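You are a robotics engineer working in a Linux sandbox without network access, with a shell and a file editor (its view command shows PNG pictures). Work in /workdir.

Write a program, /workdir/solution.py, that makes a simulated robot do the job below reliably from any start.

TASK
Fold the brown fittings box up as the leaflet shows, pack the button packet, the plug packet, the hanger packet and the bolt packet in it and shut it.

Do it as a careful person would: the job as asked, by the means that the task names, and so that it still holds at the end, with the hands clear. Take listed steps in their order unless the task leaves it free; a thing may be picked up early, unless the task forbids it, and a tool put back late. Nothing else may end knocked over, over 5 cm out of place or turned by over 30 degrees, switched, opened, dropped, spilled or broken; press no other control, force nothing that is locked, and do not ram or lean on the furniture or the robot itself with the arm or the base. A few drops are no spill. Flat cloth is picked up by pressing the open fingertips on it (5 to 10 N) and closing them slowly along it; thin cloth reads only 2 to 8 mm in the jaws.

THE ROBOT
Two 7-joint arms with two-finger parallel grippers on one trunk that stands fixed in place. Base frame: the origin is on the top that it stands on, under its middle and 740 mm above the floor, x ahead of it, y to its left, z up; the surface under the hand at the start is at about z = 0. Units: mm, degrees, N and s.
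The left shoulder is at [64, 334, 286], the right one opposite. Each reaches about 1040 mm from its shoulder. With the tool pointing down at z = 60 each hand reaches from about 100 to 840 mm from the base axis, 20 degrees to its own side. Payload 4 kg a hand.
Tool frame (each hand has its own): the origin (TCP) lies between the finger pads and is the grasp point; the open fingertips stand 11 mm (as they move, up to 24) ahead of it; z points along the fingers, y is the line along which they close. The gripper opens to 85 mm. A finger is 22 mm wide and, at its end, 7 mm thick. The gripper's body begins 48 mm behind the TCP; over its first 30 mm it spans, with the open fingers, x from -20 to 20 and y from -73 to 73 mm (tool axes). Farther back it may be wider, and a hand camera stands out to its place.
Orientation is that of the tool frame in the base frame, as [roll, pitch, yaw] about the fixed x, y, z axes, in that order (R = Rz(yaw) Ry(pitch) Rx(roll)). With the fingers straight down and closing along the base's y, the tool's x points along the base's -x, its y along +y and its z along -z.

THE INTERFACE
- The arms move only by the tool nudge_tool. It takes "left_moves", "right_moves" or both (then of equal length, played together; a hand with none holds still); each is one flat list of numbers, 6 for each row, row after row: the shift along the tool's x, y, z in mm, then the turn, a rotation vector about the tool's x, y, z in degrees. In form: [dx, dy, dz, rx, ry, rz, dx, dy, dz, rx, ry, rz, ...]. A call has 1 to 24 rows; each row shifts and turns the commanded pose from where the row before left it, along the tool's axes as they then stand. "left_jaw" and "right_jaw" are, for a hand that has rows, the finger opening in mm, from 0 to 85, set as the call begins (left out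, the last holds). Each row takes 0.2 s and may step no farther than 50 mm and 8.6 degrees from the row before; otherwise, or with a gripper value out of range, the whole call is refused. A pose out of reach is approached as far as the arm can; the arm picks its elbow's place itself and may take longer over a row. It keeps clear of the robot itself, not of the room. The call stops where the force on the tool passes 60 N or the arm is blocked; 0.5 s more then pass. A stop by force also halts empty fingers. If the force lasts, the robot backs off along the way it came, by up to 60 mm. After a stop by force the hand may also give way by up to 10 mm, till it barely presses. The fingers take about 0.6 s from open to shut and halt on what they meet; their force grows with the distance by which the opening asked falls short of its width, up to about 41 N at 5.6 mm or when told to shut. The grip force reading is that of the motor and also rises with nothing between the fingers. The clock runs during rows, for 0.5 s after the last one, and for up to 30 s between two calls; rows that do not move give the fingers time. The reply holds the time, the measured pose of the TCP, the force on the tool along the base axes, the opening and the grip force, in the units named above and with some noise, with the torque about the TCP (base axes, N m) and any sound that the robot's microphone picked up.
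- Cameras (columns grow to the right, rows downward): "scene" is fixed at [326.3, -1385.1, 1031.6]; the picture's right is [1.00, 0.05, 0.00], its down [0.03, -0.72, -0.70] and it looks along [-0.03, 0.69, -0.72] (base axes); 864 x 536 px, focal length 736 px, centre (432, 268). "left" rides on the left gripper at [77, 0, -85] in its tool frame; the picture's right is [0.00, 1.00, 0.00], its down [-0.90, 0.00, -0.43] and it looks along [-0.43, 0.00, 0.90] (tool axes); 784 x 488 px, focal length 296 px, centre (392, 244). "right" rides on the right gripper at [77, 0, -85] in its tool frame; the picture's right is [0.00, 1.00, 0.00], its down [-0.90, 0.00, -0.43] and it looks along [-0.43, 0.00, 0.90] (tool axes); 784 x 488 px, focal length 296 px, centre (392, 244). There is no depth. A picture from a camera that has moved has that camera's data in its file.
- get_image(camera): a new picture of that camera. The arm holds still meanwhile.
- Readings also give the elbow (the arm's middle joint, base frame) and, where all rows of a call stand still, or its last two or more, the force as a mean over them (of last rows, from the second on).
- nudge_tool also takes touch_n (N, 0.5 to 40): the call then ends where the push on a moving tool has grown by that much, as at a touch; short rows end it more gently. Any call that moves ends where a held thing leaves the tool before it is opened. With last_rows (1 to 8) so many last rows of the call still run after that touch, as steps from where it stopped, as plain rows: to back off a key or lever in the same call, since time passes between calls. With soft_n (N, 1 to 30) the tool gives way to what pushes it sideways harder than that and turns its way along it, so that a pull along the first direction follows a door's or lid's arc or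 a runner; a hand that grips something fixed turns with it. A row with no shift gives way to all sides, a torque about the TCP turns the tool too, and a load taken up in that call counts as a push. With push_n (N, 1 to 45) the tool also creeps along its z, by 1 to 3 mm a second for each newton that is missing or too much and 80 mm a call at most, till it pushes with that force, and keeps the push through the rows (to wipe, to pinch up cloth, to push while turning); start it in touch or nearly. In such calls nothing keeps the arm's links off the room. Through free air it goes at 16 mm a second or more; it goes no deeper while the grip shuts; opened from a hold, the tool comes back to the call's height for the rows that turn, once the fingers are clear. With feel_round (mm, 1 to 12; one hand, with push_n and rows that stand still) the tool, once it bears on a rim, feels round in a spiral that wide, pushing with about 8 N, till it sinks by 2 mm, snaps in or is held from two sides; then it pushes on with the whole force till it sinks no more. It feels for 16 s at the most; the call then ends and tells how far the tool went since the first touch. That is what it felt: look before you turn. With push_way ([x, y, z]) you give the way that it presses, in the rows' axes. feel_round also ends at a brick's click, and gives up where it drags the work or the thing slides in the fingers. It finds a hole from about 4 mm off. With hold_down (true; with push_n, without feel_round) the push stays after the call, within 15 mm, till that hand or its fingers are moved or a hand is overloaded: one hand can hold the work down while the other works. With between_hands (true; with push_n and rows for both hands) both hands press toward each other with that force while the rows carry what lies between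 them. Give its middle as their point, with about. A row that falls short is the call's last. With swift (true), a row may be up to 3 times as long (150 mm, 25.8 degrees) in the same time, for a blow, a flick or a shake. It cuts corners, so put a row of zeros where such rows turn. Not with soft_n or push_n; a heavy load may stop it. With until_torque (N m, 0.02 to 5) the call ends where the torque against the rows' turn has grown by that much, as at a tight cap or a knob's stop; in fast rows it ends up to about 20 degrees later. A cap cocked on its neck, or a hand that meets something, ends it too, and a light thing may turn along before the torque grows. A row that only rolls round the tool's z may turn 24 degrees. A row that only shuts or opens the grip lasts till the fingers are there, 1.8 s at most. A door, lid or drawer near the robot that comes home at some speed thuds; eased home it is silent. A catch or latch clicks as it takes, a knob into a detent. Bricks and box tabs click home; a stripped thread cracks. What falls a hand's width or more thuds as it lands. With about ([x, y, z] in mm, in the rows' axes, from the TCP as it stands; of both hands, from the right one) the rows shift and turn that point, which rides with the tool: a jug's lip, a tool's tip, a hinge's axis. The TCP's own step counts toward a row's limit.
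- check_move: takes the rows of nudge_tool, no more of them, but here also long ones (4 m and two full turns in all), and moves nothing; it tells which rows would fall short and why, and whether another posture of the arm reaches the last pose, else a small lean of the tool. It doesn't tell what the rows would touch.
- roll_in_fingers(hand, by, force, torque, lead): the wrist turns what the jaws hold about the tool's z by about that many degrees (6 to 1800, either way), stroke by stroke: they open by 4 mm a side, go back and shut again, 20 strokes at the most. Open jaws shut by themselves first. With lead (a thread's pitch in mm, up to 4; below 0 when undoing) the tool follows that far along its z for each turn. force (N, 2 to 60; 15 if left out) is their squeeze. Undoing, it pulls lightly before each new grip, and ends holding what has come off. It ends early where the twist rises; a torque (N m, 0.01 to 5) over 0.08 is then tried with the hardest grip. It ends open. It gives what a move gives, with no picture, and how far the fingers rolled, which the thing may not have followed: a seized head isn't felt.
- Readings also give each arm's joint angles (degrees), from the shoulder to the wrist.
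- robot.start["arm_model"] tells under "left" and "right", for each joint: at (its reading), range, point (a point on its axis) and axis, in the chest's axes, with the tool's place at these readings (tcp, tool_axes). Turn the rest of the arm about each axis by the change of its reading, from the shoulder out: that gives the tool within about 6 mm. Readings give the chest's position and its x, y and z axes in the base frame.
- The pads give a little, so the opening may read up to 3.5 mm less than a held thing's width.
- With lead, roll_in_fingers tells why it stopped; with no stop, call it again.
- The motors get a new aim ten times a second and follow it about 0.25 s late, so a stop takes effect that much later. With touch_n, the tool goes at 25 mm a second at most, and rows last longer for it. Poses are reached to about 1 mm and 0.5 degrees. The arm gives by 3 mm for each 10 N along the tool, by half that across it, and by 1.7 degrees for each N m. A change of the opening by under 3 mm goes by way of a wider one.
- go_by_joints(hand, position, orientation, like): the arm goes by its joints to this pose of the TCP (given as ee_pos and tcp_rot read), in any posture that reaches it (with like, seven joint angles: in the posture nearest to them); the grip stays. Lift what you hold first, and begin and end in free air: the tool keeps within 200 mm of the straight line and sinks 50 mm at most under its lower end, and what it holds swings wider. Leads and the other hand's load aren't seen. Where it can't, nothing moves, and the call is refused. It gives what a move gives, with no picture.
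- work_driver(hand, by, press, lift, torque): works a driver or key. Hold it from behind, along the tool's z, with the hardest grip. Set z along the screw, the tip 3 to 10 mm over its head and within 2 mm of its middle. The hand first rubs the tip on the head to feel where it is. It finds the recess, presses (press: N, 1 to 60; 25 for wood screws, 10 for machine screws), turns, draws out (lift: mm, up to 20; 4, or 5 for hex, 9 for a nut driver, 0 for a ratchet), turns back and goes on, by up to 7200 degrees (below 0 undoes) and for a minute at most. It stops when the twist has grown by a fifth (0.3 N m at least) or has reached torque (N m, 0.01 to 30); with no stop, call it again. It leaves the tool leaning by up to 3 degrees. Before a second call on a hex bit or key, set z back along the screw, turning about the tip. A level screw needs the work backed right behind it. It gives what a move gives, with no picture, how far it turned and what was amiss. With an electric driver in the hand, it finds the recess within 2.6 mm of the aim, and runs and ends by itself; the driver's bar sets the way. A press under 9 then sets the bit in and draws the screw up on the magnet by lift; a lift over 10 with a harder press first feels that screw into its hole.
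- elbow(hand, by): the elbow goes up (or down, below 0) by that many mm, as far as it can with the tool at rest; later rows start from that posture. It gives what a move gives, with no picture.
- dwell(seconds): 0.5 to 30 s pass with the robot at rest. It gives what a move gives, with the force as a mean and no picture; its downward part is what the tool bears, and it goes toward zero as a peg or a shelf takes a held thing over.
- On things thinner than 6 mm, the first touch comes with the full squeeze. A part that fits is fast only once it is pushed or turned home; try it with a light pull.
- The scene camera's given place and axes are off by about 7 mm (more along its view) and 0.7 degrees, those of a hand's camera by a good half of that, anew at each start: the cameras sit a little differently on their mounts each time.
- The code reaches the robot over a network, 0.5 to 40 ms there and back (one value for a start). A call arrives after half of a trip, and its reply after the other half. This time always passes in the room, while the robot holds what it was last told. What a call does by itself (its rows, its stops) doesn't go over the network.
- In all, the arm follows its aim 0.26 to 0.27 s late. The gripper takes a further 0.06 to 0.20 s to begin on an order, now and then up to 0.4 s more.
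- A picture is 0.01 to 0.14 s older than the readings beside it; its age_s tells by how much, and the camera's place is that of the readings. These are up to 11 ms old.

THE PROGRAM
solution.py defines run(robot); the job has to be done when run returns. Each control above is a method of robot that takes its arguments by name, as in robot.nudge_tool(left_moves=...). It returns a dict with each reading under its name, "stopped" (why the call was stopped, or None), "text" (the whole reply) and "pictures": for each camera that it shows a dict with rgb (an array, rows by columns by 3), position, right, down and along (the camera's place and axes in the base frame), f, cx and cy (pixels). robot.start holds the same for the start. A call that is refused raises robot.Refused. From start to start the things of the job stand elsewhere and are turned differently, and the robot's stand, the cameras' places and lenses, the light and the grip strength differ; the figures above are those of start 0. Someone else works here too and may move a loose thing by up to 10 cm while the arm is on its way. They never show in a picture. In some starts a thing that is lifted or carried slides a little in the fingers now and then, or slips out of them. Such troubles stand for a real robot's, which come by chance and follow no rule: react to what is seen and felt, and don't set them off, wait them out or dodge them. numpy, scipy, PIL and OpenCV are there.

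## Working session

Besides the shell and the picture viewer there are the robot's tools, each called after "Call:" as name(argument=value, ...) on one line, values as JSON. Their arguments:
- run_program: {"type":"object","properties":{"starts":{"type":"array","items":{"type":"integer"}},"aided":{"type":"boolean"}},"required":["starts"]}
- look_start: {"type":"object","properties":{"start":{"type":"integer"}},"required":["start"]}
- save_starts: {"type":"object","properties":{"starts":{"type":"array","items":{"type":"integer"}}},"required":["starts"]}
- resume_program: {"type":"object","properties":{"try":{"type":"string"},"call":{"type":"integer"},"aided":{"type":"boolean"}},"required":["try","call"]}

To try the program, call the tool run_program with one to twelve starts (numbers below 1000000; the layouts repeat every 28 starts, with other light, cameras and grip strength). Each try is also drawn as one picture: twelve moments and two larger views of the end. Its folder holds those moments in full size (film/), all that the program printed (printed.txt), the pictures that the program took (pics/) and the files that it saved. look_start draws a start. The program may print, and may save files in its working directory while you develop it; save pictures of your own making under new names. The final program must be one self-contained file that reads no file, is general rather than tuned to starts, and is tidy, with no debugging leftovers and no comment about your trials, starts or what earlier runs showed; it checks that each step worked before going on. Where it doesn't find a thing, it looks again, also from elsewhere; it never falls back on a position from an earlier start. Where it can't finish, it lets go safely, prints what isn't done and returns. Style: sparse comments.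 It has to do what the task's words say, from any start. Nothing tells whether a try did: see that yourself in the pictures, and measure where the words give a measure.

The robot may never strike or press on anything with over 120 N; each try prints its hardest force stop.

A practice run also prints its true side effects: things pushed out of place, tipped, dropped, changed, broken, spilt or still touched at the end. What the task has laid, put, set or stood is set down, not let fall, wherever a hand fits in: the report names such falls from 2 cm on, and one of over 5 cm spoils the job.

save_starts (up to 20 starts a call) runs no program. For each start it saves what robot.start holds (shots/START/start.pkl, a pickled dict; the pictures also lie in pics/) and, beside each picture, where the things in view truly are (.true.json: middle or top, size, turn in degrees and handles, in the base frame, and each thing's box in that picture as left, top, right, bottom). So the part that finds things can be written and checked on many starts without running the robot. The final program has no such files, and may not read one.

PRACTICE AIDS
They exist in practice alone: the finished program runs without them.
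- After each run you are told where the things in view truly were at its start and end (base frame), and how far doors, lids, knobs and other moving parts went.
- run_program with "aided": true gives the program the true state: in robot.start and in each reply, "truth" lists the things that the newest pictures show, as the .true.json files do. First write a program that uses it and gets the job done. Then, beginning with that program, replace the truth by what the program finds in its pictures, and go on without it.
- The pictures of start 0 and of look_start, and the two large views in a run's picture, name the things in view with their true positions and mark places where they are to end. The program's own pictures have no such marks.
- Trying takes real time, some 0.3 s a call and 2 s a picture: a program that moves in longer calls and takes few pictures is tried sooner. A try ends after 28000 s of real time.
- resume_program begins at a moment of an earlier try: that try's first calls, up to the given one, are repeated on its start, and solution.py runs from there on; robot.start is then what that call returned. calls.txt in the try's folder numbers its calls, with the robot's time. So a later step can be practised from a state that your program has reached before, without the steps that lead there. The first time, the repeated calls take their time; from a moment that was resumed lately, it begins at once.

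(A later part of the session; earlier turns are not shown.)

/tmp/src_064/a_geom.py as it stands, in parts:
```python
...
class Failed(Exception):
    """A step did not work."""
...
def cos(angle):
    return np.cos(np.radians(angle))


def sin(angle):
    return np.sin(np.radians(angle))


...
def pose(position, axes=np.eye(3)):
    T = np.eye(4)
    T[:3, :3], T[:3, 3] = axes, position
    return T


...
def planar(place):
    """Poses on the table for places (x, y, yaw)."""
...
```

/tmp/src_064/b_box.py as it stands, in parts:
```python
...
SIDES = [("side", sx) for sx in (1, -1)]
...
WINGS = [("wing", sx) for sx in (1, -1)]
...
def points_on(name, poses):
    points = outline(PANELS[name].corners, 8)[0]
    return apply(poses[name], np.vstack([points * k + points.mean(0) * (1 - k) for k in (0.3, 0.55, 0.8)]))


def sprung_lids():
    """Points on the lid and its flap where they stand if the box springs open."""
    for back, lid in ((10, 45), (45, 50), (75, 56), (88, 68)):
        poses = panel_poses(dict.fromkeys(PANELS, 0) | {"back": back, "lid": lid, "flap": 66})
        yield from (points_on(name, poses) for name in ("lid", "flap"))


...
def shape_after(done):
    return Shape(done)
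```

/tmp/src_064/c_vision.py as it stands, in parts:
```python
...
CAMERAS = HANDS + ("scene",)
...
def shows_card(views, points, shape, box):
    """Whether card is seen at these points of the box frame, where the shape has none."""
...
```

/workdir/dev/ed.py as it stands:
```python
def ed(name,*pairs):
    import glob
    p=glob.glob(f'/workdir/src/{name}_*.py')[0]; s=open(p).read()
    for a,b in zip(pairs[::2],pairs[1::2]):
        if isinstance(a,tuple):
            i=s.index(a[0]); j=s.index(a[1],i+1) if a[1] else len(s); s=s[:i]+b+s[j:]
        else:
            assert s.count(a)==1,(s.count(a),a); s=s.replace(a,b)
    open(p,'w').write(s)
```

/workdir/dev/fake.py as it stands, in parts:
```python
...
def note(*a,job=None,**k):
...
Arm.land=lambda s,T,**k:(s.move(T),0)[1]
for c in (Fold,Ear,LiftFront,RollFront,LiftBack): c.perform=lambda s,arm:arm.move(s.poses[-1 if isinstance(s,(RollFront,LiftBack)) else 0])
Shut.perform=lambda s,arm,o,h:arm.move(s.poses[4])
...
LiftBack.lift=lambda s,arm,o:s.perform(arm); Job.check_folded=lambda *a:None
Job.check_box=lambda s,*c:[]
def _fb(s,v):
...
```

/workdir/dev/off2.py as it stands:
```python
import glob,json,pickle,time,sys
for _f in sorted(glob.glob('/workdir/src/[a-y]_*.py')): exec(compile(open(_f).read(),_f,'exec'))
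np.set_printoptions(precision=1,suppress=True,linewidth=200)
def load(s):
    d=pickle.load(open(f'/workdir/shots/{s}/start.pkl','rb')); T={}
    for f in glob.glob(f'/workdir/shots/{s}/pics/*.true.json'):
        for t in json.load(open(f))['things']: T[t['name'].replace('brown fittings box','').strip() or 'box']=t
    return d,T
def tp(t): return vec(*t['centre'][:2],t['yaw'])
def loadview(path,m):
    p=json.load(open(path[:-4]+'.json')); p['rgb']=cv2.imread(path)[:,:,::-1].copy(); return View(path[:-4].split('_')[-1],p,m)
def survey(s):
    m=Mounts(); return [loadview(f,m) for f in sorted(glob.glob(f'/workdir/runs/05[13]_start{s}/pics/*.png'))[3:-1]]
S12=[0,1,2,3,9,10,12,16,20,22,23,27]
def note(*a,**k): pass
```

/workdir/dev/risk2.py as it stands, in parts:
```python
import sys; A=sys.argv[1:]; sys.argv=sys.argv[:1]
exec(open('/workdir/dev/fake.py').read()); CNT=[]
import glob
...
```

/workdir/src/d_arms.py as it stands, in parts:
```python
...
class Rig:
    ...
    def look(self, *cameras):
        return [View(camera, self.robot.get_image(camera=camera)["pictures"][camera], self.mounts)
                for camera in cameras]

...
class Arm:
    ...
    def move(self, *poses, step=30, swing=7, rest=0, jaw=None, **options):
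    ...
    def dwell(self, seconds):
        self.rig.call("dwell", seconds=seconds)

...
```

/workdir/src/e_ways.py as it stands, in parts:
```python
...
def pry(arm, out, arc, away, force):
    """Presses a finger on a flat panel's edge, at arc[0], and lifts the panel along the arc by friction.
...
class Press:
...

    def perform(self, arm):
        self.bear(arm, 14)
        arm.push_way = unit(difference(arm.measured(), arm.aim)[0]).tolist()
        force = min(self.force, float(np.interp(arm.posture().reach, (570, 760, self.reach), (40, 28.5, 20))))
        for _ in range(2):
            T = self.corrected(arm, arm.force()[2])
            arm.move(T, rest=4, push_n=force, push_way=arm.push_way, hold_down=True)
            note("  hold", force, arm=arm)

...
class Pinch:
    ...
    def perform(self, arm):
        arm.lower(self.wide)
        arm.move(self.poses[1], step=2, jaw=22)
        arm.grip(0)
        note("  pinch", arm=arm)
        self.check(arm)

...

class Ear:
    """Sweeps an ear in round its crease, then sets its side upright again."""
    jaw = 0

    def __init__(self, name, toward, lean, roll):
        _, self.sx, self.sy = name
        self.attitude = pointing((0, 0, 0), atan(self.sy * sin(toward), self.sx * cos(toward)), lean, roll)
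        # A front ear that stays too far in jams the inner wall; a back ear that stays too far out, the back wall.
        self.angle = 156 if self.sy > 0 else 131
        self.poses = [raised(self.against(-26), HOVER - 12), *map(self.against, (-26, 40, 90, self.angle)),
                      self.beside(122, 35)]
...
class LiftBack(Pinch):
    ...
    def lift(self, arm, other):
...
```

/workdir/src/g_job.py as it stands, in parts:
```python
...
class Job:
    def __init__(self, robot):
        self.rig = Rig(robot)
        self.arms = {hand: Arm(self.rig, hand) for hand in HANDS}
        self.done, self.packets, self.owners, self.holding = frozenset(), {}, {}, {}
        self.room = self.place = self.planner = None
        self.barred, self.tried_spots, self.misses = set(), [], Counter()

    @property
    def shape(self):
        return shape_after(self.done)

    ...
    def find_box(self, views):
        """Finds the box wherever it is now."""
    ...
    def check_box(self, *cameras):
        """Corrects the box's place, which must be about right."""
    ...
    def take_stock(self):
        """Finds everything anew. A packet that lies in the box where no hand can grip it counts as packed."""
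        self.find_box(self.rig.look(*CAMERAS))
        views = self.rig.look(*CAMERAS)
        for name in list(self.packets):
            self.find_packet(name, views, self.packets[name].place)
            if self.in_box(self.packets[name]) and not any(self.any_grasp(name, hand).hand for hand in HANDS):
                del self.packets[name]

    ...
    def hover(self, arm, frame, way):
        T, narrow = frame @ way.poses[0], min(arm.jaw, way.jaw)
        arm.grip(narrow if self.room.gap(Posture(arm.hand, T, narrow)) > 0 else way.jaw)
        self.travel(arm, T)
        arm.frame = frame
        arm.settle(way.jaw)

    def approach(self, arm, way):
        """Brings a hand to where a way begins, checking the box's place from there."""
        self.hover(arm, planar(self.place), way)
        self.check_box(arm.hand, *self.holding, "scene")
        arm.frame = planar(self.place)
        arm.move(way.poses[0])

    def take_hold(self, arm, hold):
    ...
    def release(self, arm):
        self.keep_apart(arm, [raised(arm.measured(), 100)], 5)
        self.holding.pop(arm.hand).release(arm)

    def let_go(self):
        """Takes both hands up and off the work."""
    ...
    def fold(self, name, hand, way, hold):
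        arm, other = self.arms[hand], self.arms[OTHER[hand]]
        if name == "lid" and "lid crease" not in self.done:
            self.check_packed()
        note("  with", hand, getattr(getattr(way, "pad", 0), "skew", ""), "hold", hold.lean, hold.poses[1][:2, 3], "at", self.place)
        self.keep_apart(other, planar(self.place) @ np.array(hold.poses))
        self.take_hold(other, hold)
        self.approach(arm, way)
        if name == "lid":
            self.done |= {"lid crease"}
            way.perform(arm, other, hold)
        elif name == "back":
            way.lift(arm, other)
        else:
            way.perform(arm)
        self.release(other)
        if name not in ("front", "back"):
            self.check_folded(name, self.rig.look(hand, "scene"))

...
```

```bash
cd /workdir && cp -r src /tmp/src_067 && python3 - <<'EOF'
exec(open('/workdir/dev/ed.py').read())
ed('e', ('    def perform(self, arm):\n        at, L = self.pad.at, self.length', '\n\nclass Ear:'),
'''    def perform(self, arm, flat):
        at, L = self.pad.at, self.length
        entry = [at(22, 75), at(22, L - 8), at(L - 6, L - 8), at(L - 6, 22)]
        if flat:
            arc = [at(8 + (L - 8) * cos(a), (L - 4) * sin(a)) for a in (0, 3, *range(8, 51, 7))]
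            yielded = pry(arm, self.pad.out, arc, [at(L - 6, 0.6 * L), at(L + 7, 0.35 * L)], 14)
            arm.move(at(L + 6, 4), step=12)
            arm.frame = arm.frame @ pose(-self.pad.out * min(0.8 * yielded, 8))
            entry = [at((L - 3) * cos(a), L * sin(a) - 13) for a in (20, 30, 40, 50)]
        arm.move(*entry, *map(self.against, np.linspace(70, self.angle, 6)), step=12)
        arm.dwell(6)
        note("  bent", flat, arm=arm)
        arm.move(*map(self.against, np.linspace(self.angle, 60, 5)), at(25, 75), self.poses[0])
''')
ed('g',
'''        self.barred, self.tried_spots, self.misses = set(), [], Counter()
''','''        self.begun, self.barred, self.tried_spots, self.misses = set(), set(), [], Counter()
''',
'''        self.find_box(self.rig.look(*CAMERAS))
        views = self.rig.look(*CAMERAS)
''','''        if self.rig.clicks >= 2:
            self.done |= {"inner"}
        self.find_box(self.rig.look(*CAMERAS))
        views = self.rig.look(*CAMERAS)
''',
'''        """Brings a hand to where a way begins, checking the box's place from there."""
        self.hover(arm, planar(self.place), way)
        self.check_box(arm.hand, *self.holding, "scene")
        arm.frame = planar(self.place)
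        arm.move(way.poses[0])
''','''        """Brings a hand to where a way begins and checks the box's place from there. Gives that hand's view."""
        self.hover(arm, planar(self.place), way)
        views = self.check_box(arm.hand, *self.holding, "scene")
        arm.frame = planar(self.place)
        arm.move(way.poses[0])
        return views[0]
''',
('        self.approach(arm, way)\n        if name == "lid":', '        if name == "lid":\n            sightings'),
'''        view = self.approach(arm, way)
        again = name in self.begun
        self.begun.add(name)
        if name == "lid":
            self.done |= {"lid crease"}
            way.perform(arm, other, hold)
        elif name == "back":
            way.lift(arm, other)
        elif isinstance(way, Fold):
            way.perform(arm, flat=not again or self.unfolded(name, [view]))
        else:
            way.perform(arm)
        self.release(other)
        if name not in ("front", "back"):
            self.check_folded(name, self.rig.look(hand) if isinstance(way, Fold) else self.rig.look(hand, "scene"))

    def unfolded(self, name, views):
        """Whether card shows where the step should leave none."""
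        vacated = sprung_lids() if name == "lid" else [points_on(name, self.shape.poses)]
        return any(shows_card(views, points, shape_after(self.done | {name}), planar(self.place)) for points in vacated)

    def check_folded(self, name, views):
        if self.unfolded(name, views):
            raise Failed("the panel didn't stay folded")
''')
EOF
sed -n '/def fold/,/def advance/p' src/g_job.py; cat src/f_plan.py; sed -n 1,60p src/a_geom.py
```

```text
    def fold(self, name, hand, way, hold):
        arm, other = self.arms[hand], self.arms[OTHER[hand]]
        if name == "lid" and "lid crease" not in self.done:
            self.check_packed()
        note("  with", hand, getattr(getattr(way, "pad", 0), "skew", ""), "hold", hold.lean, hold.poses[1][:2, 3], "at", self.place)
        self.keep_apart(other, planar(self.place) @ np.array(hold.poses))
        self.take_hold(other, hold)
        view = self.approach(arm, way)
        again = name in self.begun
        self.begun.add(name)
        if name == "lid":
            self.done |= {"lid crease"}
            way.perform(arm, other, hold)
        elif name == "back":
            way.lift(arm, other)
        elif isinstance(way, Fold):
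            way.perform(arm, flat=not again or self.unfolded(name, [view]))
        else:
            way.perform(arm)
        self.release(other)
        if name not in ("front", "back"):
            self.check_folded(name, self.rig.look(hand) if isinstance(way, Fold) else self.rig.look(hand, "scene"))

    def unfolded(self, name, views):
        """Whether card shows where the step should leave none."""
        vacated = sprung_lids() if name == "lid" else [points_on(name, self.shape.poses)]
        return any(shows_card(views, points, shape_after(self.done | {name}), planar(self.place)) for points in vacated)

    def check_folded(self, name, views):
        if self.unfolded(name, views):
            raise Failed("the panel didn't stay folded")
        if name == "lid":
            sightings = [find_packet(view, packet, self.room) for view in views for packet in PACKETS]
            note("  shut", [sighting.error for sighting in sightings])
            if sum(sighting.error < 6 and self.in_box(sighting) for sighting in sightings) > 1:
                raise Failed("the box is still open")

    def advance(self):
# ---------------------------------------------------------------- planning where to do each step

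LEAST = 5
Move = namedtuple("Move", "cost hand grasp target path", defaults=[None] * 4)
DRAGS = presses([(0, 0), (0, -120), (0, 210)], rolls=(0, 180))
CARRY_GRIPS = ((0, 0), (15, 28), (-15, -28))


def next_steps(done):
    return next(filter(None, ([name for name in phase if name not in done] for phase in PHASES)), [])


def crowding(margin):
    """The cost of working with little room to spare, where moving the box costs 1."""
    return 1.2 * (np.maximum(AMPLE - margin, 0) / AMPLE) ** 2


def best_options(room, name, boxes, least, barred=()):
    """For each pose of the box, the best margin for a step and the hand, way and hold that give it."""
    step = step_for(name)
    limit = room.trunk_gap(apply(boxes, step.swept)).min(1)
    best, choice = np.full(len(boxes), least - 1.0), np.full(len(boxes), -1)
    choices, known = [], {}

    def margin(hand, way, index):
        values = known.setdefault((hand, way), np.full(len(boxes), np.nan, np.float32))
        new = index[np.isnan(values[index])]
        values[new] = room.margin(hand, boxes[new], way.poses, way.jaw)
        return values[index]

    def limbs(hand, T, hold, index):
        return Posture(hand, boxes[index] @ T).limb_gap(Posture(OTHER[hand], boxes[index] @ hold.poses[1]))

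    def firmness(hand, hold, index):
        return (hold.reach - Posture(hand, boxes[index] @ hold.poses[1]).reach) / 6

    for (score, way, hold), hand in product(step.options, name[1:] if name in PACKING else HANDS):
        index = np.flatnonzero(np.minimum(limit, score) > best + 1)
        if len(index) == 0 or (hand, way, hold) in barred:
            continue
        value = np.minimum(limit[index], score)
        tests = [partial(margin, hand, way)]
        if hold:
            value = np.minimum(value, firmness(OTHER[hand], hold, index) + (score - AMPLE) / 8)
            tests.append(partial(margin, OTHER[hand], hold))
            tests += [partial(limbs, hand, T, hold) for T in way.poses[:2] + way.poses[-2:]]
        for test in tests:
            if len(index):
                value = np.minimum(value, test(index))
                index, value = (part[value > best[index] + 1] for part in (index, value))
        best[index], choice[index] = value, len(choices)
        choices.append((hand, way, hold))
    return best, [choices[k] if k >= 0 else None for k in choice]


class Planner:
    """Finds the fewest moves of the box that give every step room, on a grid of places."""
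    CELL = vec(20, 20, 10)

    def __init__(self, room, place):
        self.room, self.setbacks = room, Counter()
        self.corner = place - self.CELL * np.round((place - (-300, -900, 0)) / self.CELL)
        places = np.moveaxis(np.mgrid[:56, :91, :36], 0, -1) * self.CELL + self.corner
        middle, balance = np.moveaxis(apply(planar(places), vec((0, 0, 0), (0, 90, 0))), -2, 0)
        self.used = (room.on_table(middle) > 70) & (room.on_table(balance) > 60) & (room.furniture_gap(middle) > 85)
        self.places = places[self.used]
        self.boxes = planar(self.places)

    def spread(self, values, outside):
        grid = np.full(self.used.shape, outside, values.dtype)
        grid[self.used] = values
        return grid

    def cells_from(self, place):
        off = self.places - place
        return norm(np.column_stack([off[:, :2], wrap(off[:, 2])]) / self.CELL, axis=1)

    @cache
    def box_margin(self, shape):
        return np.min([self.room.furniture_gap(apply(self.boxes, point)) for point in shape.shadow]
                      + [self.room.trunk_gap(apply(self.boxes, point + Z * RIM)) for point in shape.standing], 0)[:, 0]

    def free(self, shapes):
        return np.min([self.box_margin(shape) for shape in shapes], 0)

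    @cache
    def step_cost(self, name):
        shapes = [shape_after(frozenset({name}))] if name in SIDES else phase_shapes(name)
        cost = np.full(len(self.boxes), np.inf)
        index = np.flatnonzero(self.free(shapes) > LEAST)
        margin = best_options(self.room, name, self.boxes[index], LEAST)[0]
        overhang = np.maximum(-self.room.on_table(apply(self.boxes[index], shapes[0].shadow)), 0).max(1)
        cost[index] = np.where(margin > LEAST, crowding(margin) + 0.001 * overhang, np.inf)
        return cost

    @staticmethod
    @cache
    def wall_grasps(name):
        return list(product(HANDS, pinches([name], CARRY_GRIPS)))

    def grasps(self, done):
        """The hands and pinches that can move the box. Before a wall stands it is dragged, which is (None, None)."""
        walls = [side for side in SIDES if side in done] + ["front"] * ("inner" in done)
        return sum(map(self.wall_grasps, walls), []) or [(None, None)]

    @cache
    def grasp_margin(self, hand, grasp):
        if grasp:
            return self.room.margin(hand, self.boxes, grasp.poses, grasp.jaw)
        best = np.where(self.free(self.shapes(frozenset())) > LEAST, 0.0, AMPLE)
        for press, hand in product(DRAGS, HANDS):
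            index = np.flatnonzero(best < AMPLE)
            best[index] = np.maximum(best[index], self.room.margin(hand, self.boxes[index], press.poses, 0))
        return best

    @cache
    def regions(self, shapes, hand, grasp):
        """Labels that are the same for places which one grasp can move the box between; 0 where it can't."""
        grid = self.spread(np.minimum(self.grasp_margin(hand, grasp), self.free(shapes)) > LEAST, False)
        links = ndimage.generate_binary_structure(3, 1)
        links[1, 1, ::2] = grasp is not None
        labels, count = ndimage.label(np.dstack([grid, grid[..., 0]]), links)
        seam = np.zeros((count + 1,) * 2, bool)
        seam[labels[..., 0], labels[..., -1]] = True
        return connected_components(seam, directed=False)[1][labels[..., :-1][self.used]]

    @staticmethod
    def shapes(done):
        if done.issuperset(SIDES):
            return tuple(phase_shapes(next_steps(done)[0]))
        return (shape_after(done.intersection(SIDES)),)

    @cache
    def cost_to_finish(self, done):
        if not next_steps(done):
            return np.zeros(len(self.places))
        cost = np.min([self.step_cost(name) + self.cost_to_finish(done | {name}) for name in next_steps(done)], 0)
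        for hand, grasp in self.grasps(done) * 3:
            labels = self.regions(self.shapes(done), hand, grasp)
            least = np.full(labels.max() + 1, np.inf)
            np.minimum.at(least, labels, cost)
            cost = np.minimum(cost, np.where(labels > 0, 1 + least[labels], np.inf))
        return cost

    def discourage(self, action, place):
        """Makes an action that failed here dearer, so that another is soon tried."""
        if isinstance(action, Move):
            self.setbacks[action.hand, action.grasp] += 0.6
        else:
            self.step_cost(action)[self.cells_from(place) < 3] += 0.6
            self.cost_to_finish.cache_clear()

    def entry(self, done, place, hand, grasp):
        """The label of the grasp's region at or beside a place."""
        labels, distance = self.regions(self.shapes(done), hand, grasp), self.cells_from(place)
        nearest = np.where(labels > 0, distance, np.inf).argmin()
        return labels[nearest] if distance[nearest] < (1.8 if grasp else 4) else 0

    def best_move(self, done, place, away):
        best, distance = Move(np.inf), self.cells_from(place)
        for hand, grasp in self.grasps(done):
            margin = self.room.margin(hand, planar([place]), grasp.poses, grasp.jaw)[0] if grasp else AMPLE
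            label = self.entry(done, place, hand, grasp) if margin > 0 else 0
            if label:
                region = self.regions(self.shapes(done), hand, grasp) == label
                cost = np.where(region, self.cost_to_finish(done), np.inf) + self.setbacks[hand, grasp]
                cost += 1 + 0.002 * distance + 0.2 * (crowding(margin) + crowding(self.grasp_margin(hand, grasp)))
                cost += (0.001 * grasp.lean if grasp else 0) + 5 * (away & (distance < 0.25))
                if cost.min() < best.cost:
                    best = Move(cost.min(), hand, grasp, self.places[cost.argmin()])
        return best

    def plan(self, done, place, possible):
        """The steps and moves that finish the job, each with what is done before it and where the box then is."""
        actions = []
        while next_steps(done):
            cell = self.cells_from(place).argmin()
            costs = {name: self.step_cost(name)[cell] + self.cost_to_finish(done | {name})[cell]
                     for name in (next_steps(done) if actions else possible)}
            name, move = min(costs, key=costs.get, default=None), self.best_move(done, place, not costs)
            stay = costs.get(name, np.inf)
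            if min(stay, move.cost) == np.inf or len(actions) > 50:
                raise Failed("there is no room for the remaining steps")
            if stay <= move.cost:
                actions.append((done, place, name))
                done |= {name}
            else:
                actions.append((done, place, move._replace(path=self.path(done, place, move))))
                place = move.target
        return actions

    def path(self, done, place, move):
        """Places from here to the move's target, close together."""
        margin = np.minimum(self.grasp_margin(move.hand, move.grasp), self.free(self.shapes(done)))
        margin = self.spread(np.float32(np.clip(margin, -20, AMPLE)), -20)
        toll = np.where(margin > LEAST, 1 + 10 * crowding(margin), 300).astype(np.float32)
        steps = [sign * step for step in np.eye(3, dtype=int)[:3 if move.grasp else 2] for sign in (1, -1)]
        cell, goal = (np.round((end - self.corner) / self.CELL).astype(int) for end in (place, move.target))
        goal[2] = goal[2] if move.grasp else cell[2]
        far = np.full(margin.shape, np.inf, np.float32)
        far[tuple(goal % far.shape)] = 0
        for _ in range(140):
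            far = np.minimum(far, toll + np.min([np.roll(far, step, (0, 1, 2)) for step in steps], 0))
        trail = [(place - self.corner) / self.CELL, cell]
        while far[tuple(trail[-1] % far.shape)] > 0:
            trail.append(min((trail[-1] + step for step in steps), key=lambda to: far[tuple(to % far.shape)]))

        def margins(cells):
            return ndimage.map_coordinates(margin, np.transpose(cells), order=1, mode="grid-wrap")

        def shortcut(i, j):
            straight = margins(np.linspace(trail[i], trail[j], j - i + 1))
            return j == i + 1 or (straight > np.minimum(margins(trail[i:j + 1]), 16) - 2).all()

        kept = [0]
        while kept[-1] < len(trail) - 1:
            kept.append(next(j for j in reversed(range(len(trail))) if shortcut(kept[-1], j)))
        legs = [np.linspace(trail[i], trail[j], 2 + int(norm((trail[j] - trail[i]) * (1.3, 1.3, 3))))[1:]
                for i, j in zip(kept, kept[1:])]
        return self.corner + self.CELL * np.vstack(trail[:1] + legs)


"""Fold the fittings box, pack the four packets and shut it.

Box frame: origin under the middle of the base, y toward the lid, z up. Units: mm, degrees, N.
Poses are 4x4 matrices.
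"""
from collections import Counter, namedtuple
from contextlib import suppress
from functools import cache, cached_property, partial
from itertools import chain, islice, product

import cv2
import numpy as np
from numpy.linalg import inv, norm
from scipy import ndimage
from scipy.sparse.csgraph import connected_components
from scipy.spatial import cKDTree
from scipy.spatial.transform import Rotation

HANDS = ("left", "right")
OTHER = {"left": "right", "right": "left"}
MIRROR = {"left": 1, "right": -1}
X, Y, Z = np.eye(3)


class Failed(Exception):
    """A step did not work."""


class Refused(Failed):
    """The robot would not make a move."""


class NoWay(Failed):
    """No clear route leads to a pose."""


# ---------------------------------------------------------------- geometry

def vec(*values):
    return np.array(values, float)


def cos(angle):
    return np.cos(np.radians(angle))


def sin(angle):
    return np.sin(np.radians(angle))


def atan(y, x):
    return np.degrees(np.arctan2(y, x))


def corner_angle(a, b, opposite):
    return np.degrees(np.arccos((a ** 2 + b ** 2 - opposite ** 2) / (2 * a * b)))


def wrap(angle):
    return (angle + 180) % 360 - 180
```

```bash
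cd /workdir && python3 - <<'EOF'
exec(open('/workdir/dev/ed.py').read())
ed('g','''            way.perform(arm)
        self.release(other)
''','''            way.perform(arm)
        try:
            self.release(other)
        except Failed:
            self.let_go()
''')
s=open('dev/fake.py').read()
s=s.replace("c.perform=lambda s,arm:arm.move(s.poses[-1 if","c.perform=lambda s,arm,**k:arm.move(s.poses[-1 if").replace("Job.check_box=lambda s,*c:[]","Job.check_box=lambda s,*c:[None]")
open('dev/fake.py','w').write(s)
EOF
cat exp; grep -n '^==\|FAILED' runs/067_start44/log.txt | head -30; ls runs/067_start44 | head -40
```

```text
#!/bin/bash
# exp FILE [build args]
f=$1; shift; cd /workdir; ./build "$@" && cat $f >> solution.py
12:== (side 1) call 33 t 102.2 cpu 46
32:== (right [306 -415 59]) call 95 t 221.2 cpu 51
36:== (side -1) call 107 t 241.4 cpu 52
47:== (ear 1 -1) call 141 t 303.6 cpu 54
57:== (ear -1 -1) call 171 t 358.9 cpu 56
67:== (ear 1 1) call 201 t 414.3 cpu 58
77:== (right [286 -415 209]) call 231 t 465.5 cpu 59
91:== (ear -1 1) call 251 t 502.1 cpu 61
101:== front call 283 t 563.3 cpu 63
115:== (right [366 -515 39]) call 323 t 639.0 cpu 66
132:== inner call 345 t 680.4 cpu 67
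154:== (wing 1) call 398 t 769.1 cpu 68
166:FAILED the panel wasn't felt to bend call 427 t 823.7 cpu 68 perform < fold < advance < finish
179:== (right [226 -275 219]) call 454 t 840.2 cpu 72
197:== (wing 1) call 477 t 883.3 cpu 74
208:FAILED the card's edge slipped off the finger call 504 t 928.8 cpu 74 pry < perform < fold < advance
216:== flap call 520 t 950.5 cpu 77
228:== (wing 1) call 553 t 1011.7 cpu 78
239:FAILED the card's edge slipped off the finger call 577 t 1048.6 cpu 78 pry < perform < fold < advance
257:== (right [506 -455 79]) call 631 t 1145.3 cpu 85
269:== (wing 1) call 650 t 1181.2 cpu 85
280:FAILED the card's edge slipped off the finger call 675 t 1217.3 cpu 86 pry < perform < fold < advance
287:== (wing 1) call 687 t 1227.9 cpu 90
294:FAILED something was in the left hand's way call 705 t 1253.0 cpu 90 lower < land < pry < perform
301:== (wing -1) call 717 t 1263.1 cpu 94
314:== (right [446 -455 69]) call 751 t 1324.0 cpu 95
318:== (wing 1) call 762 t 1345.6 cpu 96
325:FAILED something was in the left hand's way call 782 t 1378.8 cpu 96 lower < land < pry < perform
333:== (wing 1) call 796 t 1392.3 cpu 100
340:FAILED something was in the left hand's way call 814 t 1417.6 cpu 101 lower < land < pry < perform
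calls.txt
film
film.png
fits.pkl
log.txt
pics
printed.txt
rec.bin
solution.py
state107.pkl
state141.pkl
state171.pkl
state201.pkl
state231.pkl
state251.pkl
state283.pkl
state323.pkl
state33.pkl
state345.pkl
state398.pkl
state454.pkl
state477.pkl
state520.pkl
state553.pkl
state631.pkl
state650.pkl
state687.pkl
state717.pkl
state751.pkl
state762.pkl
state796.pkl
state828.pkl
state839.pkl
state876.pkl
state95.pkl
```

```bash
cd /workdir && cat > dev/x_again.py <<'EOF'

_seen=set(); _cf=Job.check_folded
def _check(s,name,views):
    _cf(s,name,views)
    if name not in _seen and (name in SIDES or name in WINGS or name=='flap'):
        _seen.add(name); raise Failed('injected')
Job.check_folded=_check
EOF
./exp dev/x_again.py fails=12
```

```text
2197 lines
```

Call:
run_program(starts=[44,50,30,39], aided=true)

```text
start 44: the program ran to its end; ended at 1664 s after 921 calls; force stops 0; side effects: none; picture: runs/068_start44/film.png
truly, at the start (base frame, mm): brown fittings box middle [247.0, -395.0, 2.0], turned 58.0 degrees; button packet middle [612.0, -643.0, 10.0], turned 72.0 degrees; brown fittings box inside top [246.0, -394.0, 3.0], turned 58.0 degrees; plug packet middle [532.0, -599.0, 9.0], turned 32.0 degrees; hanger packet middle [567.0, -444.0, 9.0], turned 151.0 degrees; bolt packet middle [383.0, -638.0, 9.0], turned 138.0 degrees; box leaflet middle [439.0, -140.0, 133.0], turned -36.0 degrees; brown fittings box inner wall middle [390.0, -483.0, 2.0], turned to -0.0 degrees (shut 90.0, open 0.0); brown fittings box wall top middle [365.0, -468.0, 2.0], turned to -0.0 degrees (shut 90.0, open 0.0); brown fittings box front wall middle [340.0, -452.0, 2.0], turned to -0.0 degrees (shut 90.0, open 0.0); brown fittings box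 left front ear middle [280.0, -548.0, 2.0], turned to -0.0 degrees (shut 90.0, open 0.0); brown fittings box right front ear middle [398.0, -355.0, 2.0], turned to -0.0 degrees (shut 90.0, open 0.0); brown fittings box left side middle [188.0, -492.0, 2.0], turned to -0.0 degrees (shut 90.0, open 0.0); brown fittings box right side middle [307.0, -299.0, 2.0], turned to -0.0 degrees (shut 90.0, open 0.0); brown fittings box back wall middle [155.0, -339.0, 2.0], turned to -0.0 degrees (shut 90.0, open 0.0); brown fittings box left back ear middle [97.0, -435.0, 2.0], turned to 0.0 degrees (shut 90.0, open 0.0)
truly, at the end (base frame, mm): brown fittings box middle [405.0, -404.0, 2.0], turned -172.0 degrees; button packet middle [446.0, -435.0, 13.0], turned 9.0 degrees; brown fittings box inside top [405.0, -406.0, 3.0], turned -172.0 degrees; plug packet middle [372.0, -444.0, 12.0], turned -172.0 degrees; hanger packet middle [438.0, -375.0, 12.0], turned 8.0 degrees; bolt packet middle [362.0, -384.0, 12.0], turned -172.0 degrees; brown fittings box wall top middle [394.0, -327.0, 55.0], turned to 83.9 degrees (shut 90.0, open 0.0); brown fittings box lid middle [406.0, -411.0, 55.0], turned to 92.0 degrees (shut 90.0, open 0.0); brown fittings box front wall middle [394.0, -323.0, 28.0], turned to 89.5 degrees (shut 90.0, open 0.0); brown fittings box lid flap middle [395.0, -335.0, 33.0], turned to 87.7 degrees (shut 90.0, open 0.0); brown fittings box inner wall middle [395.0, -330.0, 29.0], turned to 95.3 degrees (shut 90.0, open 0.0); brown fittings box right front ear middle [337.0, -335.0, 28.0], turned to 89.6 degrees (shut 90.0, open 0.0); brown fittings box right lid wing middle [326.0, -419.0, 35.0], turned to 93.9 degrees (shut 90.0, open 0.0); brown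 fittings box back wall middle [416.0, -486.0, 28.0], turned to 87.6 degrees (shut 90.0, open 0.0); box leaflet middle [439.0, -140.0, 133.0], turned -36.0 degrees; brown fittings box right back ear middle [359.0, -490.0, 28.0], turned to 89.4 degrees (shut 90.0, open 0.0)
truly, parts that move: brown fittings box inner wall turns from 90 (shut) to 0 (open) degrees: -0 at the start, -0 to 109.6 on the way, 95.3 at the end; brown fittings box wall top turns from 90 (shut) to 0 (open) degrees: -0 at the start, -0 to 98.1 on the way, 83.9 at the end; brown fittings box front wall turns from 90 (shut) to 0 (open) degrees: -0 at the start, -0 to 90.8 on the way, 89.5 at the end; brown fittings box left front ear turns from 90 (shut) to 0 (open) degrees: -0 at the start, -0.7 to 134.7 on the way, 89.6 at the end; brown fittings box right front ear turns from 90 (shut) to 0 (open) degrees: -0 at the start, -0.1 to 133.6 on the way, 89.6 at the end; brown fittings box left side turns from 90 (shut) to 0 (open) degrees: -0 at the start, -0 to 134.6 on the way, 89.6 at the end; brown fittings box right side turns from 90 (shut) to 0 (open) degrees: -0 at the start, -0 to 134 on the way, 89.3 at the end; brown fittings box back wall turns from 90 (shut) to 0 (open) degrees: -0 at the start, -0.3 to 90.5 on the way, 87.6 at the end
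Trying again: injected
Trying again: injected
Trying again: injected
Trying again: injected
Trying again: injected
Trying again: stopped (right hand): the held thing left the tool; the commanded pose is now the measured one

start 50: the program ran to its end; ended at 1843 s after 954 calls; force stops 0; side effects: none; picture: runs/068_start50/film.png
truly, at the start (base frame, mm): brown fittings box middle [59.0, -159.0, 2.0], turned -177.0 degrees; button packet middle [209.0, 189.0, 10.0], turned -116.0 degrees; brown fittings box inside top [59.0, -161.0, 3.0], turned -177.0 degrees; plug packet middle [129.0, 163.0, 9.0], turned -84.0 degrees; hanger packet middle [9.0, 156.0, 9.0], turned -57.0 degrees; bolt packet middle [226.0, 73.0, 9.0], turned 127.0 degrees; brown fittings box left front ear middle [168.0, -47.0, 2.0], turned to -0.0 degrees (shut 90.0, open 0.0); brown fittings box left side middle [172.0, -155.0, 2.0], turned to -0.0 degrees (shut 90.0, open 0.0); brown fittings box left back ear middle [177.0, -262.0, 2.0], turned to 0.0 degrees (shut 90.0, open 0.0); brown fittings box wall top middle [53.0, -21.0, 2.0], turned to -0.0 degrees (shut 90.0, open 0.0); brown fittings box front wall middle [55.0, -51.0, 2.0], turned to -0.0 degrees (shut 90.0, open 0.0); brown fittings box inner wall middle [52.0, 8.0, 2.0], turned to -0.0 degrees (shut 90.0, open 0.0)
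truly, at the end (base frame, mm): brown fittings box middle [239.0, 158.0, 2.0], turned -178.0 degrees; button packet middle [81.0, -679.0, 10.0], turned 180.0 degrees; brown fittings box inside top [239.0, 157.0, 3.0], turned -178.0 degrees; plug packet middle [-100.0, -640.0, 9.0], turned 180.0 degrees; hanger packet middle [-21.0, -720.0, 9.0], turned 180.0 degrees; bolt packet middle [-280.0, 20.0, 9.0], turned 60.0 degrees; brown fittings box left back ear middle [300.0, 81.0, 29.0], turned to 87.3 degrees (shut 90.0, open 0.0); brown fittings box lid flap middle [251.0, -138.0, 22.0], turned to 67.2 degrees (shut 90.0, open 0.0); brown fittings box left side middle [326.0, 162.0, 28.0], turned to 88.9 degrees (shut 90.0, open 0.0); brown fittings box right back ear middle [185.0, 77.0, 28.0], turned to 88.8 degrees (shut 90.0, open 0.0); brown fittings box back wall middle [243.0, 50.0, 2.0], turned to -0.1 degrees (shut 90.0, open 0.0); brown fittings box wall top middle [236.0, 237.0, 55.0], turned to 85.4 degrees (shut 90.0, open 0.0); brown fittings box left lid wing middle [328.0, -53.0, 22.0], turned to 93.3 degrees (shut 90.0, open 0.0); brown fittings box inner wall middle [236.0, 233.0, 29.0], turned to 93.8 degrees (shut 90.0, open 0.0); brown fittings box front wall middle [236.0, 240.0, 28.0], turned to 89.5 degrees (shut 90.0, open 0.0); brown fittings box right side middle [153.0, 155.0, 28.0], turned to 90.0 degrees (shut 90.0, open 0.0)
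truly, parts that move: brown fittings box left front ear turns from 90 (shut) to 0 (open) degrees: -0 at the start, -0.1 to 132.8 on the way, 89.6 at the end; brown fittings box left side turns from 90 (shut) to 0 (open) degrees: -0 at the start, -0 to 134.2 on the way, 88.9 at the end; brown fittings box left back ear turns from 90 (shut) to 0 (open) degrees: 0 at the start, -0.2 to 150.8 on the way, 87.3 at the end; brown fittings box wall top turns from 90 (shut) to 0 (open) degrees: -0 at the start, -0.1 to 97.2 on the way, 85.4 at the end; brown fittings box front wall turns from 90 (shut) to 0 (open) degrees: -0 at the start, -0 to 90.9 on the way, 89.5 at the end; brown fittings box inner wall turns from 90 (shut) to 0 (open) degrees: -0 at the start, -0 to 111.7 on the way, 93.8 at the end; brown fittings box right side turns from 90 (shut) to 0 (open) degrees: -0 at the start, -0 to 135.1 on the way, 90 at the end; brown fittings box back wall turns from 90 (shut) to 0 (open) degrees: -0 at the start, -0.2 to 0.2 on the way, -0.1 at the end
Trying again: injected
Trying again: injected
Trying again: the box wasn't found
Trying again: the hanger packet isn't between the fingers
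Trying again: injected
Trying again: injected
Trying again: injected
Trying again: the box wasn't found
Trying again: the box wasn't found
Trying again: the box wasn't found
Trying again: the box wasn't found

start 30: the program ran to its end; ended at 778 s after 329 calls; force stops 0; side effects: none; picture: runs/068_start30/film.png
truly, at the start (base frame, mm): brown fittings box middle [236.0, -152.0, 2.0], turned 152.0 degrees; button packet middle [270.0, 302.0, 10.0], turned -57.0 degrees; brown fittings box inside top [235.0, -154.0, 3.0], turned 152.0 degrees; plug packet middle [281.0, 190.0, 9.0], turned 1.0 degrees; hanger packet middle [172.0, 316.0, 9.0], turned -15.0 degrees; bolt packet middle [109.0, 144.0, 9.0], turned 80.0 degrees; brown fittings box left front ear middle [387.0, -111.0, 2.0], turned to -0.0 degrees (shut 90.0, open 0.0); brown fittings box inner wall middle [316.0, -5.0, 2.0], turned to -0.0 degrees (shut 90.0, open 0.0); brown fittings box wall top middle [302.0, -31.0, 2.0], turned to -0.0 degrees (shut 90.0, open 0.0); brown fittings box front wall middle [288.0, -57.0, 2.0], turned to -0.0 degrees (shut 90.0, open 0.0); brown fittings box left side middle [336.0, -206.0, 2.0], turned to -0.0 degrees (shut 90.0, open 0.0); brown fittings box right front ear middle [188.0, -4.0, 2.0], turned to -0.0 degrees (shut 90.0, open 0.0); brown fittings box left back ear middle [284.0, -301.0, 2.0], turned to 0.0 degrees (shut 90.0, open 0.0); brown fittings box right side middle [137.0, -98.0, 2.0], turned to -0.0 degrees (shut 90.0, open 0.0); brown fittings box back wall middle [185.0, -248.0, 2.0], turned to -0.0 degrees (shut 90.0, open 0.0)
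truly, at the end (base frame, mm): brown fittings box middle [237.0, -153.0, 2.0], turned 152.0 degrees; button packet middle [270.0, 302.0, 10.0], turned -57.0 degrees; brown fittings box inside top [236.0, -154.0, 3.0], turned 152.0 degrees; plug packet middle [281.0, 190.0, 9.0], turned 1.0 degrees; hanger packet middle [172.0, 316.0, 9.0], turned -15.0 degrees; bolt packet middle [109.0, 144.0, 9.0], turned 80.0 degrees; brown fittings box left side middle [318.0, -196.0, 28.0], turned to 78.0 degrees (shut 90.0, open 0.0); brown fittings box left back ear middle [267.0, -291.0, 27.0], turned to -0.1 degrees (shut 90.0, open 0.0); brown fittings box left lid wing middle [225.0, -390.0, 2.0], turned to 0.0 degrees (shut 90.0, open 0.0); brown fittings box left front ear middle [369.0, -102.0, 27.0], turned to -0.0 degrees (shut 90.0, open 0.0); brown fittings box back wall middle [185.0, -248.0, 2.0], turned to 0.0 degrees (shut 90.0, open 0.0); brown fittings box lid middle [136.0, -339.0, 2.0], turned to -0.0 degrees (shut 90.0, open 0.0); brown fittings box lid flap middle [90.0, -425.0, 2.0], turned to -0.0 degrees (shut 90.0, open 0.0); brown fittings box right side middle [156.0, -109.0, 28.0], turned to 78.8 degrees (shut 90.0, open 0.0); brown fittings box front wall middle [288.0, -57.0, 2.0], turned to 0.0 degrees (shut 90.0, open 0.0); brown fittings box right back ear middle [104.0, -204.0, 27.0], turned to -1.3 degrees (shut 90.0, open 0.0)
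truly, parts that move: brown fittings box left front ear turns from 90 (shut) to 0 (open) degrees: -0 at the start, -0 to -0 on the way, -0 at the end; brown fittings box inner wall turns from 90 (shut) to 0 (open) degrees: -0 at the start, -0 to -0 on the way, -0 at the end; brown fittings box wall top turns from 90 (shut) to 0 (open) degrees: -0 at the start, -0 to -0 on the way, -0 at the end; brown fittings box front wall turns from 90 (shut) to 0 (open) degrees: -0 at the start, -0 to -0 on the way, 0 at the end; brown fittings box left side turns from 90 (shut) to 0 (open) degrees: -0 at the start, -0 to 133.7 on the way, 78 at the end; brown fittings box right front ear turns from 90 (shut) to 0 (open) degrees: -0 at the start, -1.6 to -0 on the way, -1.3 at the end; brown fittings box left back ear turns from 90 (shut) to 0 (open) degrees: 0 at the start, -0.1 to 0.1 on the way, -0.1 at the end; brown fittings box right side turns from 90 (shut) to 0 (open) degrees: -0 at the start, -0 to 135.1 on the way, 78.8 at the end
Trying again: injected
Trying again: injected
Trying again: the box wasn't found
Trying again: the box wasn't found
Trying again: the box wasn't found
Trying again: the box wasn't found
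Trying again: the box wasn't found
Trying again: the box wasn't found
Trying again: the box wasn't found
Trying again: the box wasn't found
Trying again: the box wasn't found

start 39: the program ran to its end; ended at 1648 s after 863 calls; force stops 0; side effects: none; picture: runs/068_start39/film.png
truly, at the start (base frame, mm): brown fittings box middle [304.0, -366.0, 2.0], turned 30.0 degrees; button packet middle [448.0, -570.0, 10.0], turned 35.0 degrees; brown fittings box inside top [303.0, -365.0, 3.0], turned 30.0 degrees; plug packet middle [539.0, -445.0, 9.0], turned -71.0 degrees; hanger packet middle [609.0, -669.0, 9.0], turned -121.0 degrees; bolt packet middle [489.0, -632.0, 9.0], turned -109.0 degrees; box leaflet middle [421.0, -62.0, 133.0], turned -53.0 degrees; brown fittings box right lid wing middle [284.0, -129.0, 2.0], turned to 0.0 degrees (shut 90.0, open 0.0); brown fittings box inner wall middle [388.0, -511.0, 2.0], turned to -0.0 degrees (shut 90.0, open 0.0); brown fittings box wall top middle [373.0, -486.0, 2.0], turned to -0.0 degrees (shut 90.0, open 0.0); brown fittings box front wall middle [358.0, -460.0, 2.0], turned to -0.0 degrees (shut 90.0, open 0.0); brown fittings box right back ear middle [347.0, -217.0, 2.0], turned to 0.0 degrees (shut 90.0, open 0.0); brown fittings box left front ear middle [260.0, -516.0, 2.0], turned to -0.0 degrees (shut 90.0, open 0.0); brown fittings box lid flap middle [148.0, -99.0, 2.0], turned to 0.0 degrees (shut 90.0, open 0.0); brown fittings box right front ear middle [455.0, -402.0, 2.0], turned to -0.0 degrees (shut 90.0, open 0.0); brown fittings box lid middle [197.0, -184.0, 2.0], turned to 0.0 degrees (shut 90.0, open 0.0)
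truly, at the end (base frame, mm): brown fittings box middle [405.0, -378.0, 2.0], turned 170.0 degrees; button packet middle [435.0, -417.0, 13.0], turned -9.0 degrees; brown fittings box inside top [404.0, -379.0, 3.0], turned 170.0 degrees; plug packet middle [361.0, -405.0, 12.0], turned 171.0 degrees; hanger packet middle [444.0, -358.0, 12.0], turned 171.0 degrees; bolt packet middle [368.0, -346.0, 12.0], turned 170.0 degrees; brown fittings box lid middle [403.0, -385.0, 56.0], turned to 91.3 degrees (shut 90.0, open 0.0); brown fittings box wall top middle [418.0, -300.0, 55.0], turned to 83.9 degrees (shut 90.0, open 0.0); brown fittings box lid flap middle [416.0, -308.0, 36.0], turned to 88.3 degrees (shut 90.0, open 0.0); brown fittings box front wall middle [418.0, -297.0, 28.0], turned to 89.5 degrees (shut 90.0, open 0.0); brown fittings box inner wall middle [417.0, -304.0, 29.0], turned to 95.3 degrees (shut 90.0, open 0.0); brown fittings box right front ear middle [361.0, -291.0, 28.0], turned to 89.6 degrees (shut 90.0, open 0.0); brown fittings box back wall middle [391.0, -459.0, 28.0], turned to 87.5 degrees (shut 90.0, open 0.0); brown fittings box right lid wing middle [324.0, -368.0, 36.0], turned to 93.3 degrees (shut 90.0, open 0.0); brown fittings box left lid wing middle [485.0, -395.0, 36.0], turned to 90.0 degrees (shut 90.0, open 0.0); brown fittings box right back ear middle [335.0, -446.0, 28.0], turned to 89.4 degrees (shut 90.0, open 0.0)
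truly, parts that move: brown fittings box right lid wing turns from 90 (shut) to 0 (open) degrees: 0 at the start, 0 to 159.9 on the way, 93.3 at the end; brown fittings box inner wall turns from 90 (shut) to 0 (open) degrees: -0 at the start, -0.3 to 110.6 on the way, 95.3 at the end; brown fittings box wall top turns from 90 (shut) to 0 (open) degrees: -0 at the start, -0.2 to 97.9 on the way, 83.9 at the end; brown fittings box front wall turns from 90 (shut) to 0 (open) degrees: -0 at the start, -0 to 90.8 on the way, 89.5 at the end; brown fittings box right back ear turns from 90 (shut) to 0 (open) degrees: 0 at the start, -0.2 to 152.1 on the way, 89.4 at the end; brown fittings box left front ear turns from 90 (shut) to 0 (open) degrees: -0 at the start, -2 to 134.5 on the way, 89.6 at the end; brown fittings box lid flap turns from 90 (shut) to 0 (open) degrees: 0 at the start, 0 to 115.3 on the way, 88.3 at the end; brown fittings box right front ear turns from 90 (shut) to 0 (open) degrees: -0 at the start, -0.1 to 133.8 on the way, 89.6 at the end
Trying again: the button packet isn't between the fingers
Trying again: injected
Trying again: injected
Trying again: the box isn't where it was
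Trying again: injected
Trying again: injected
Trying again: injected
```

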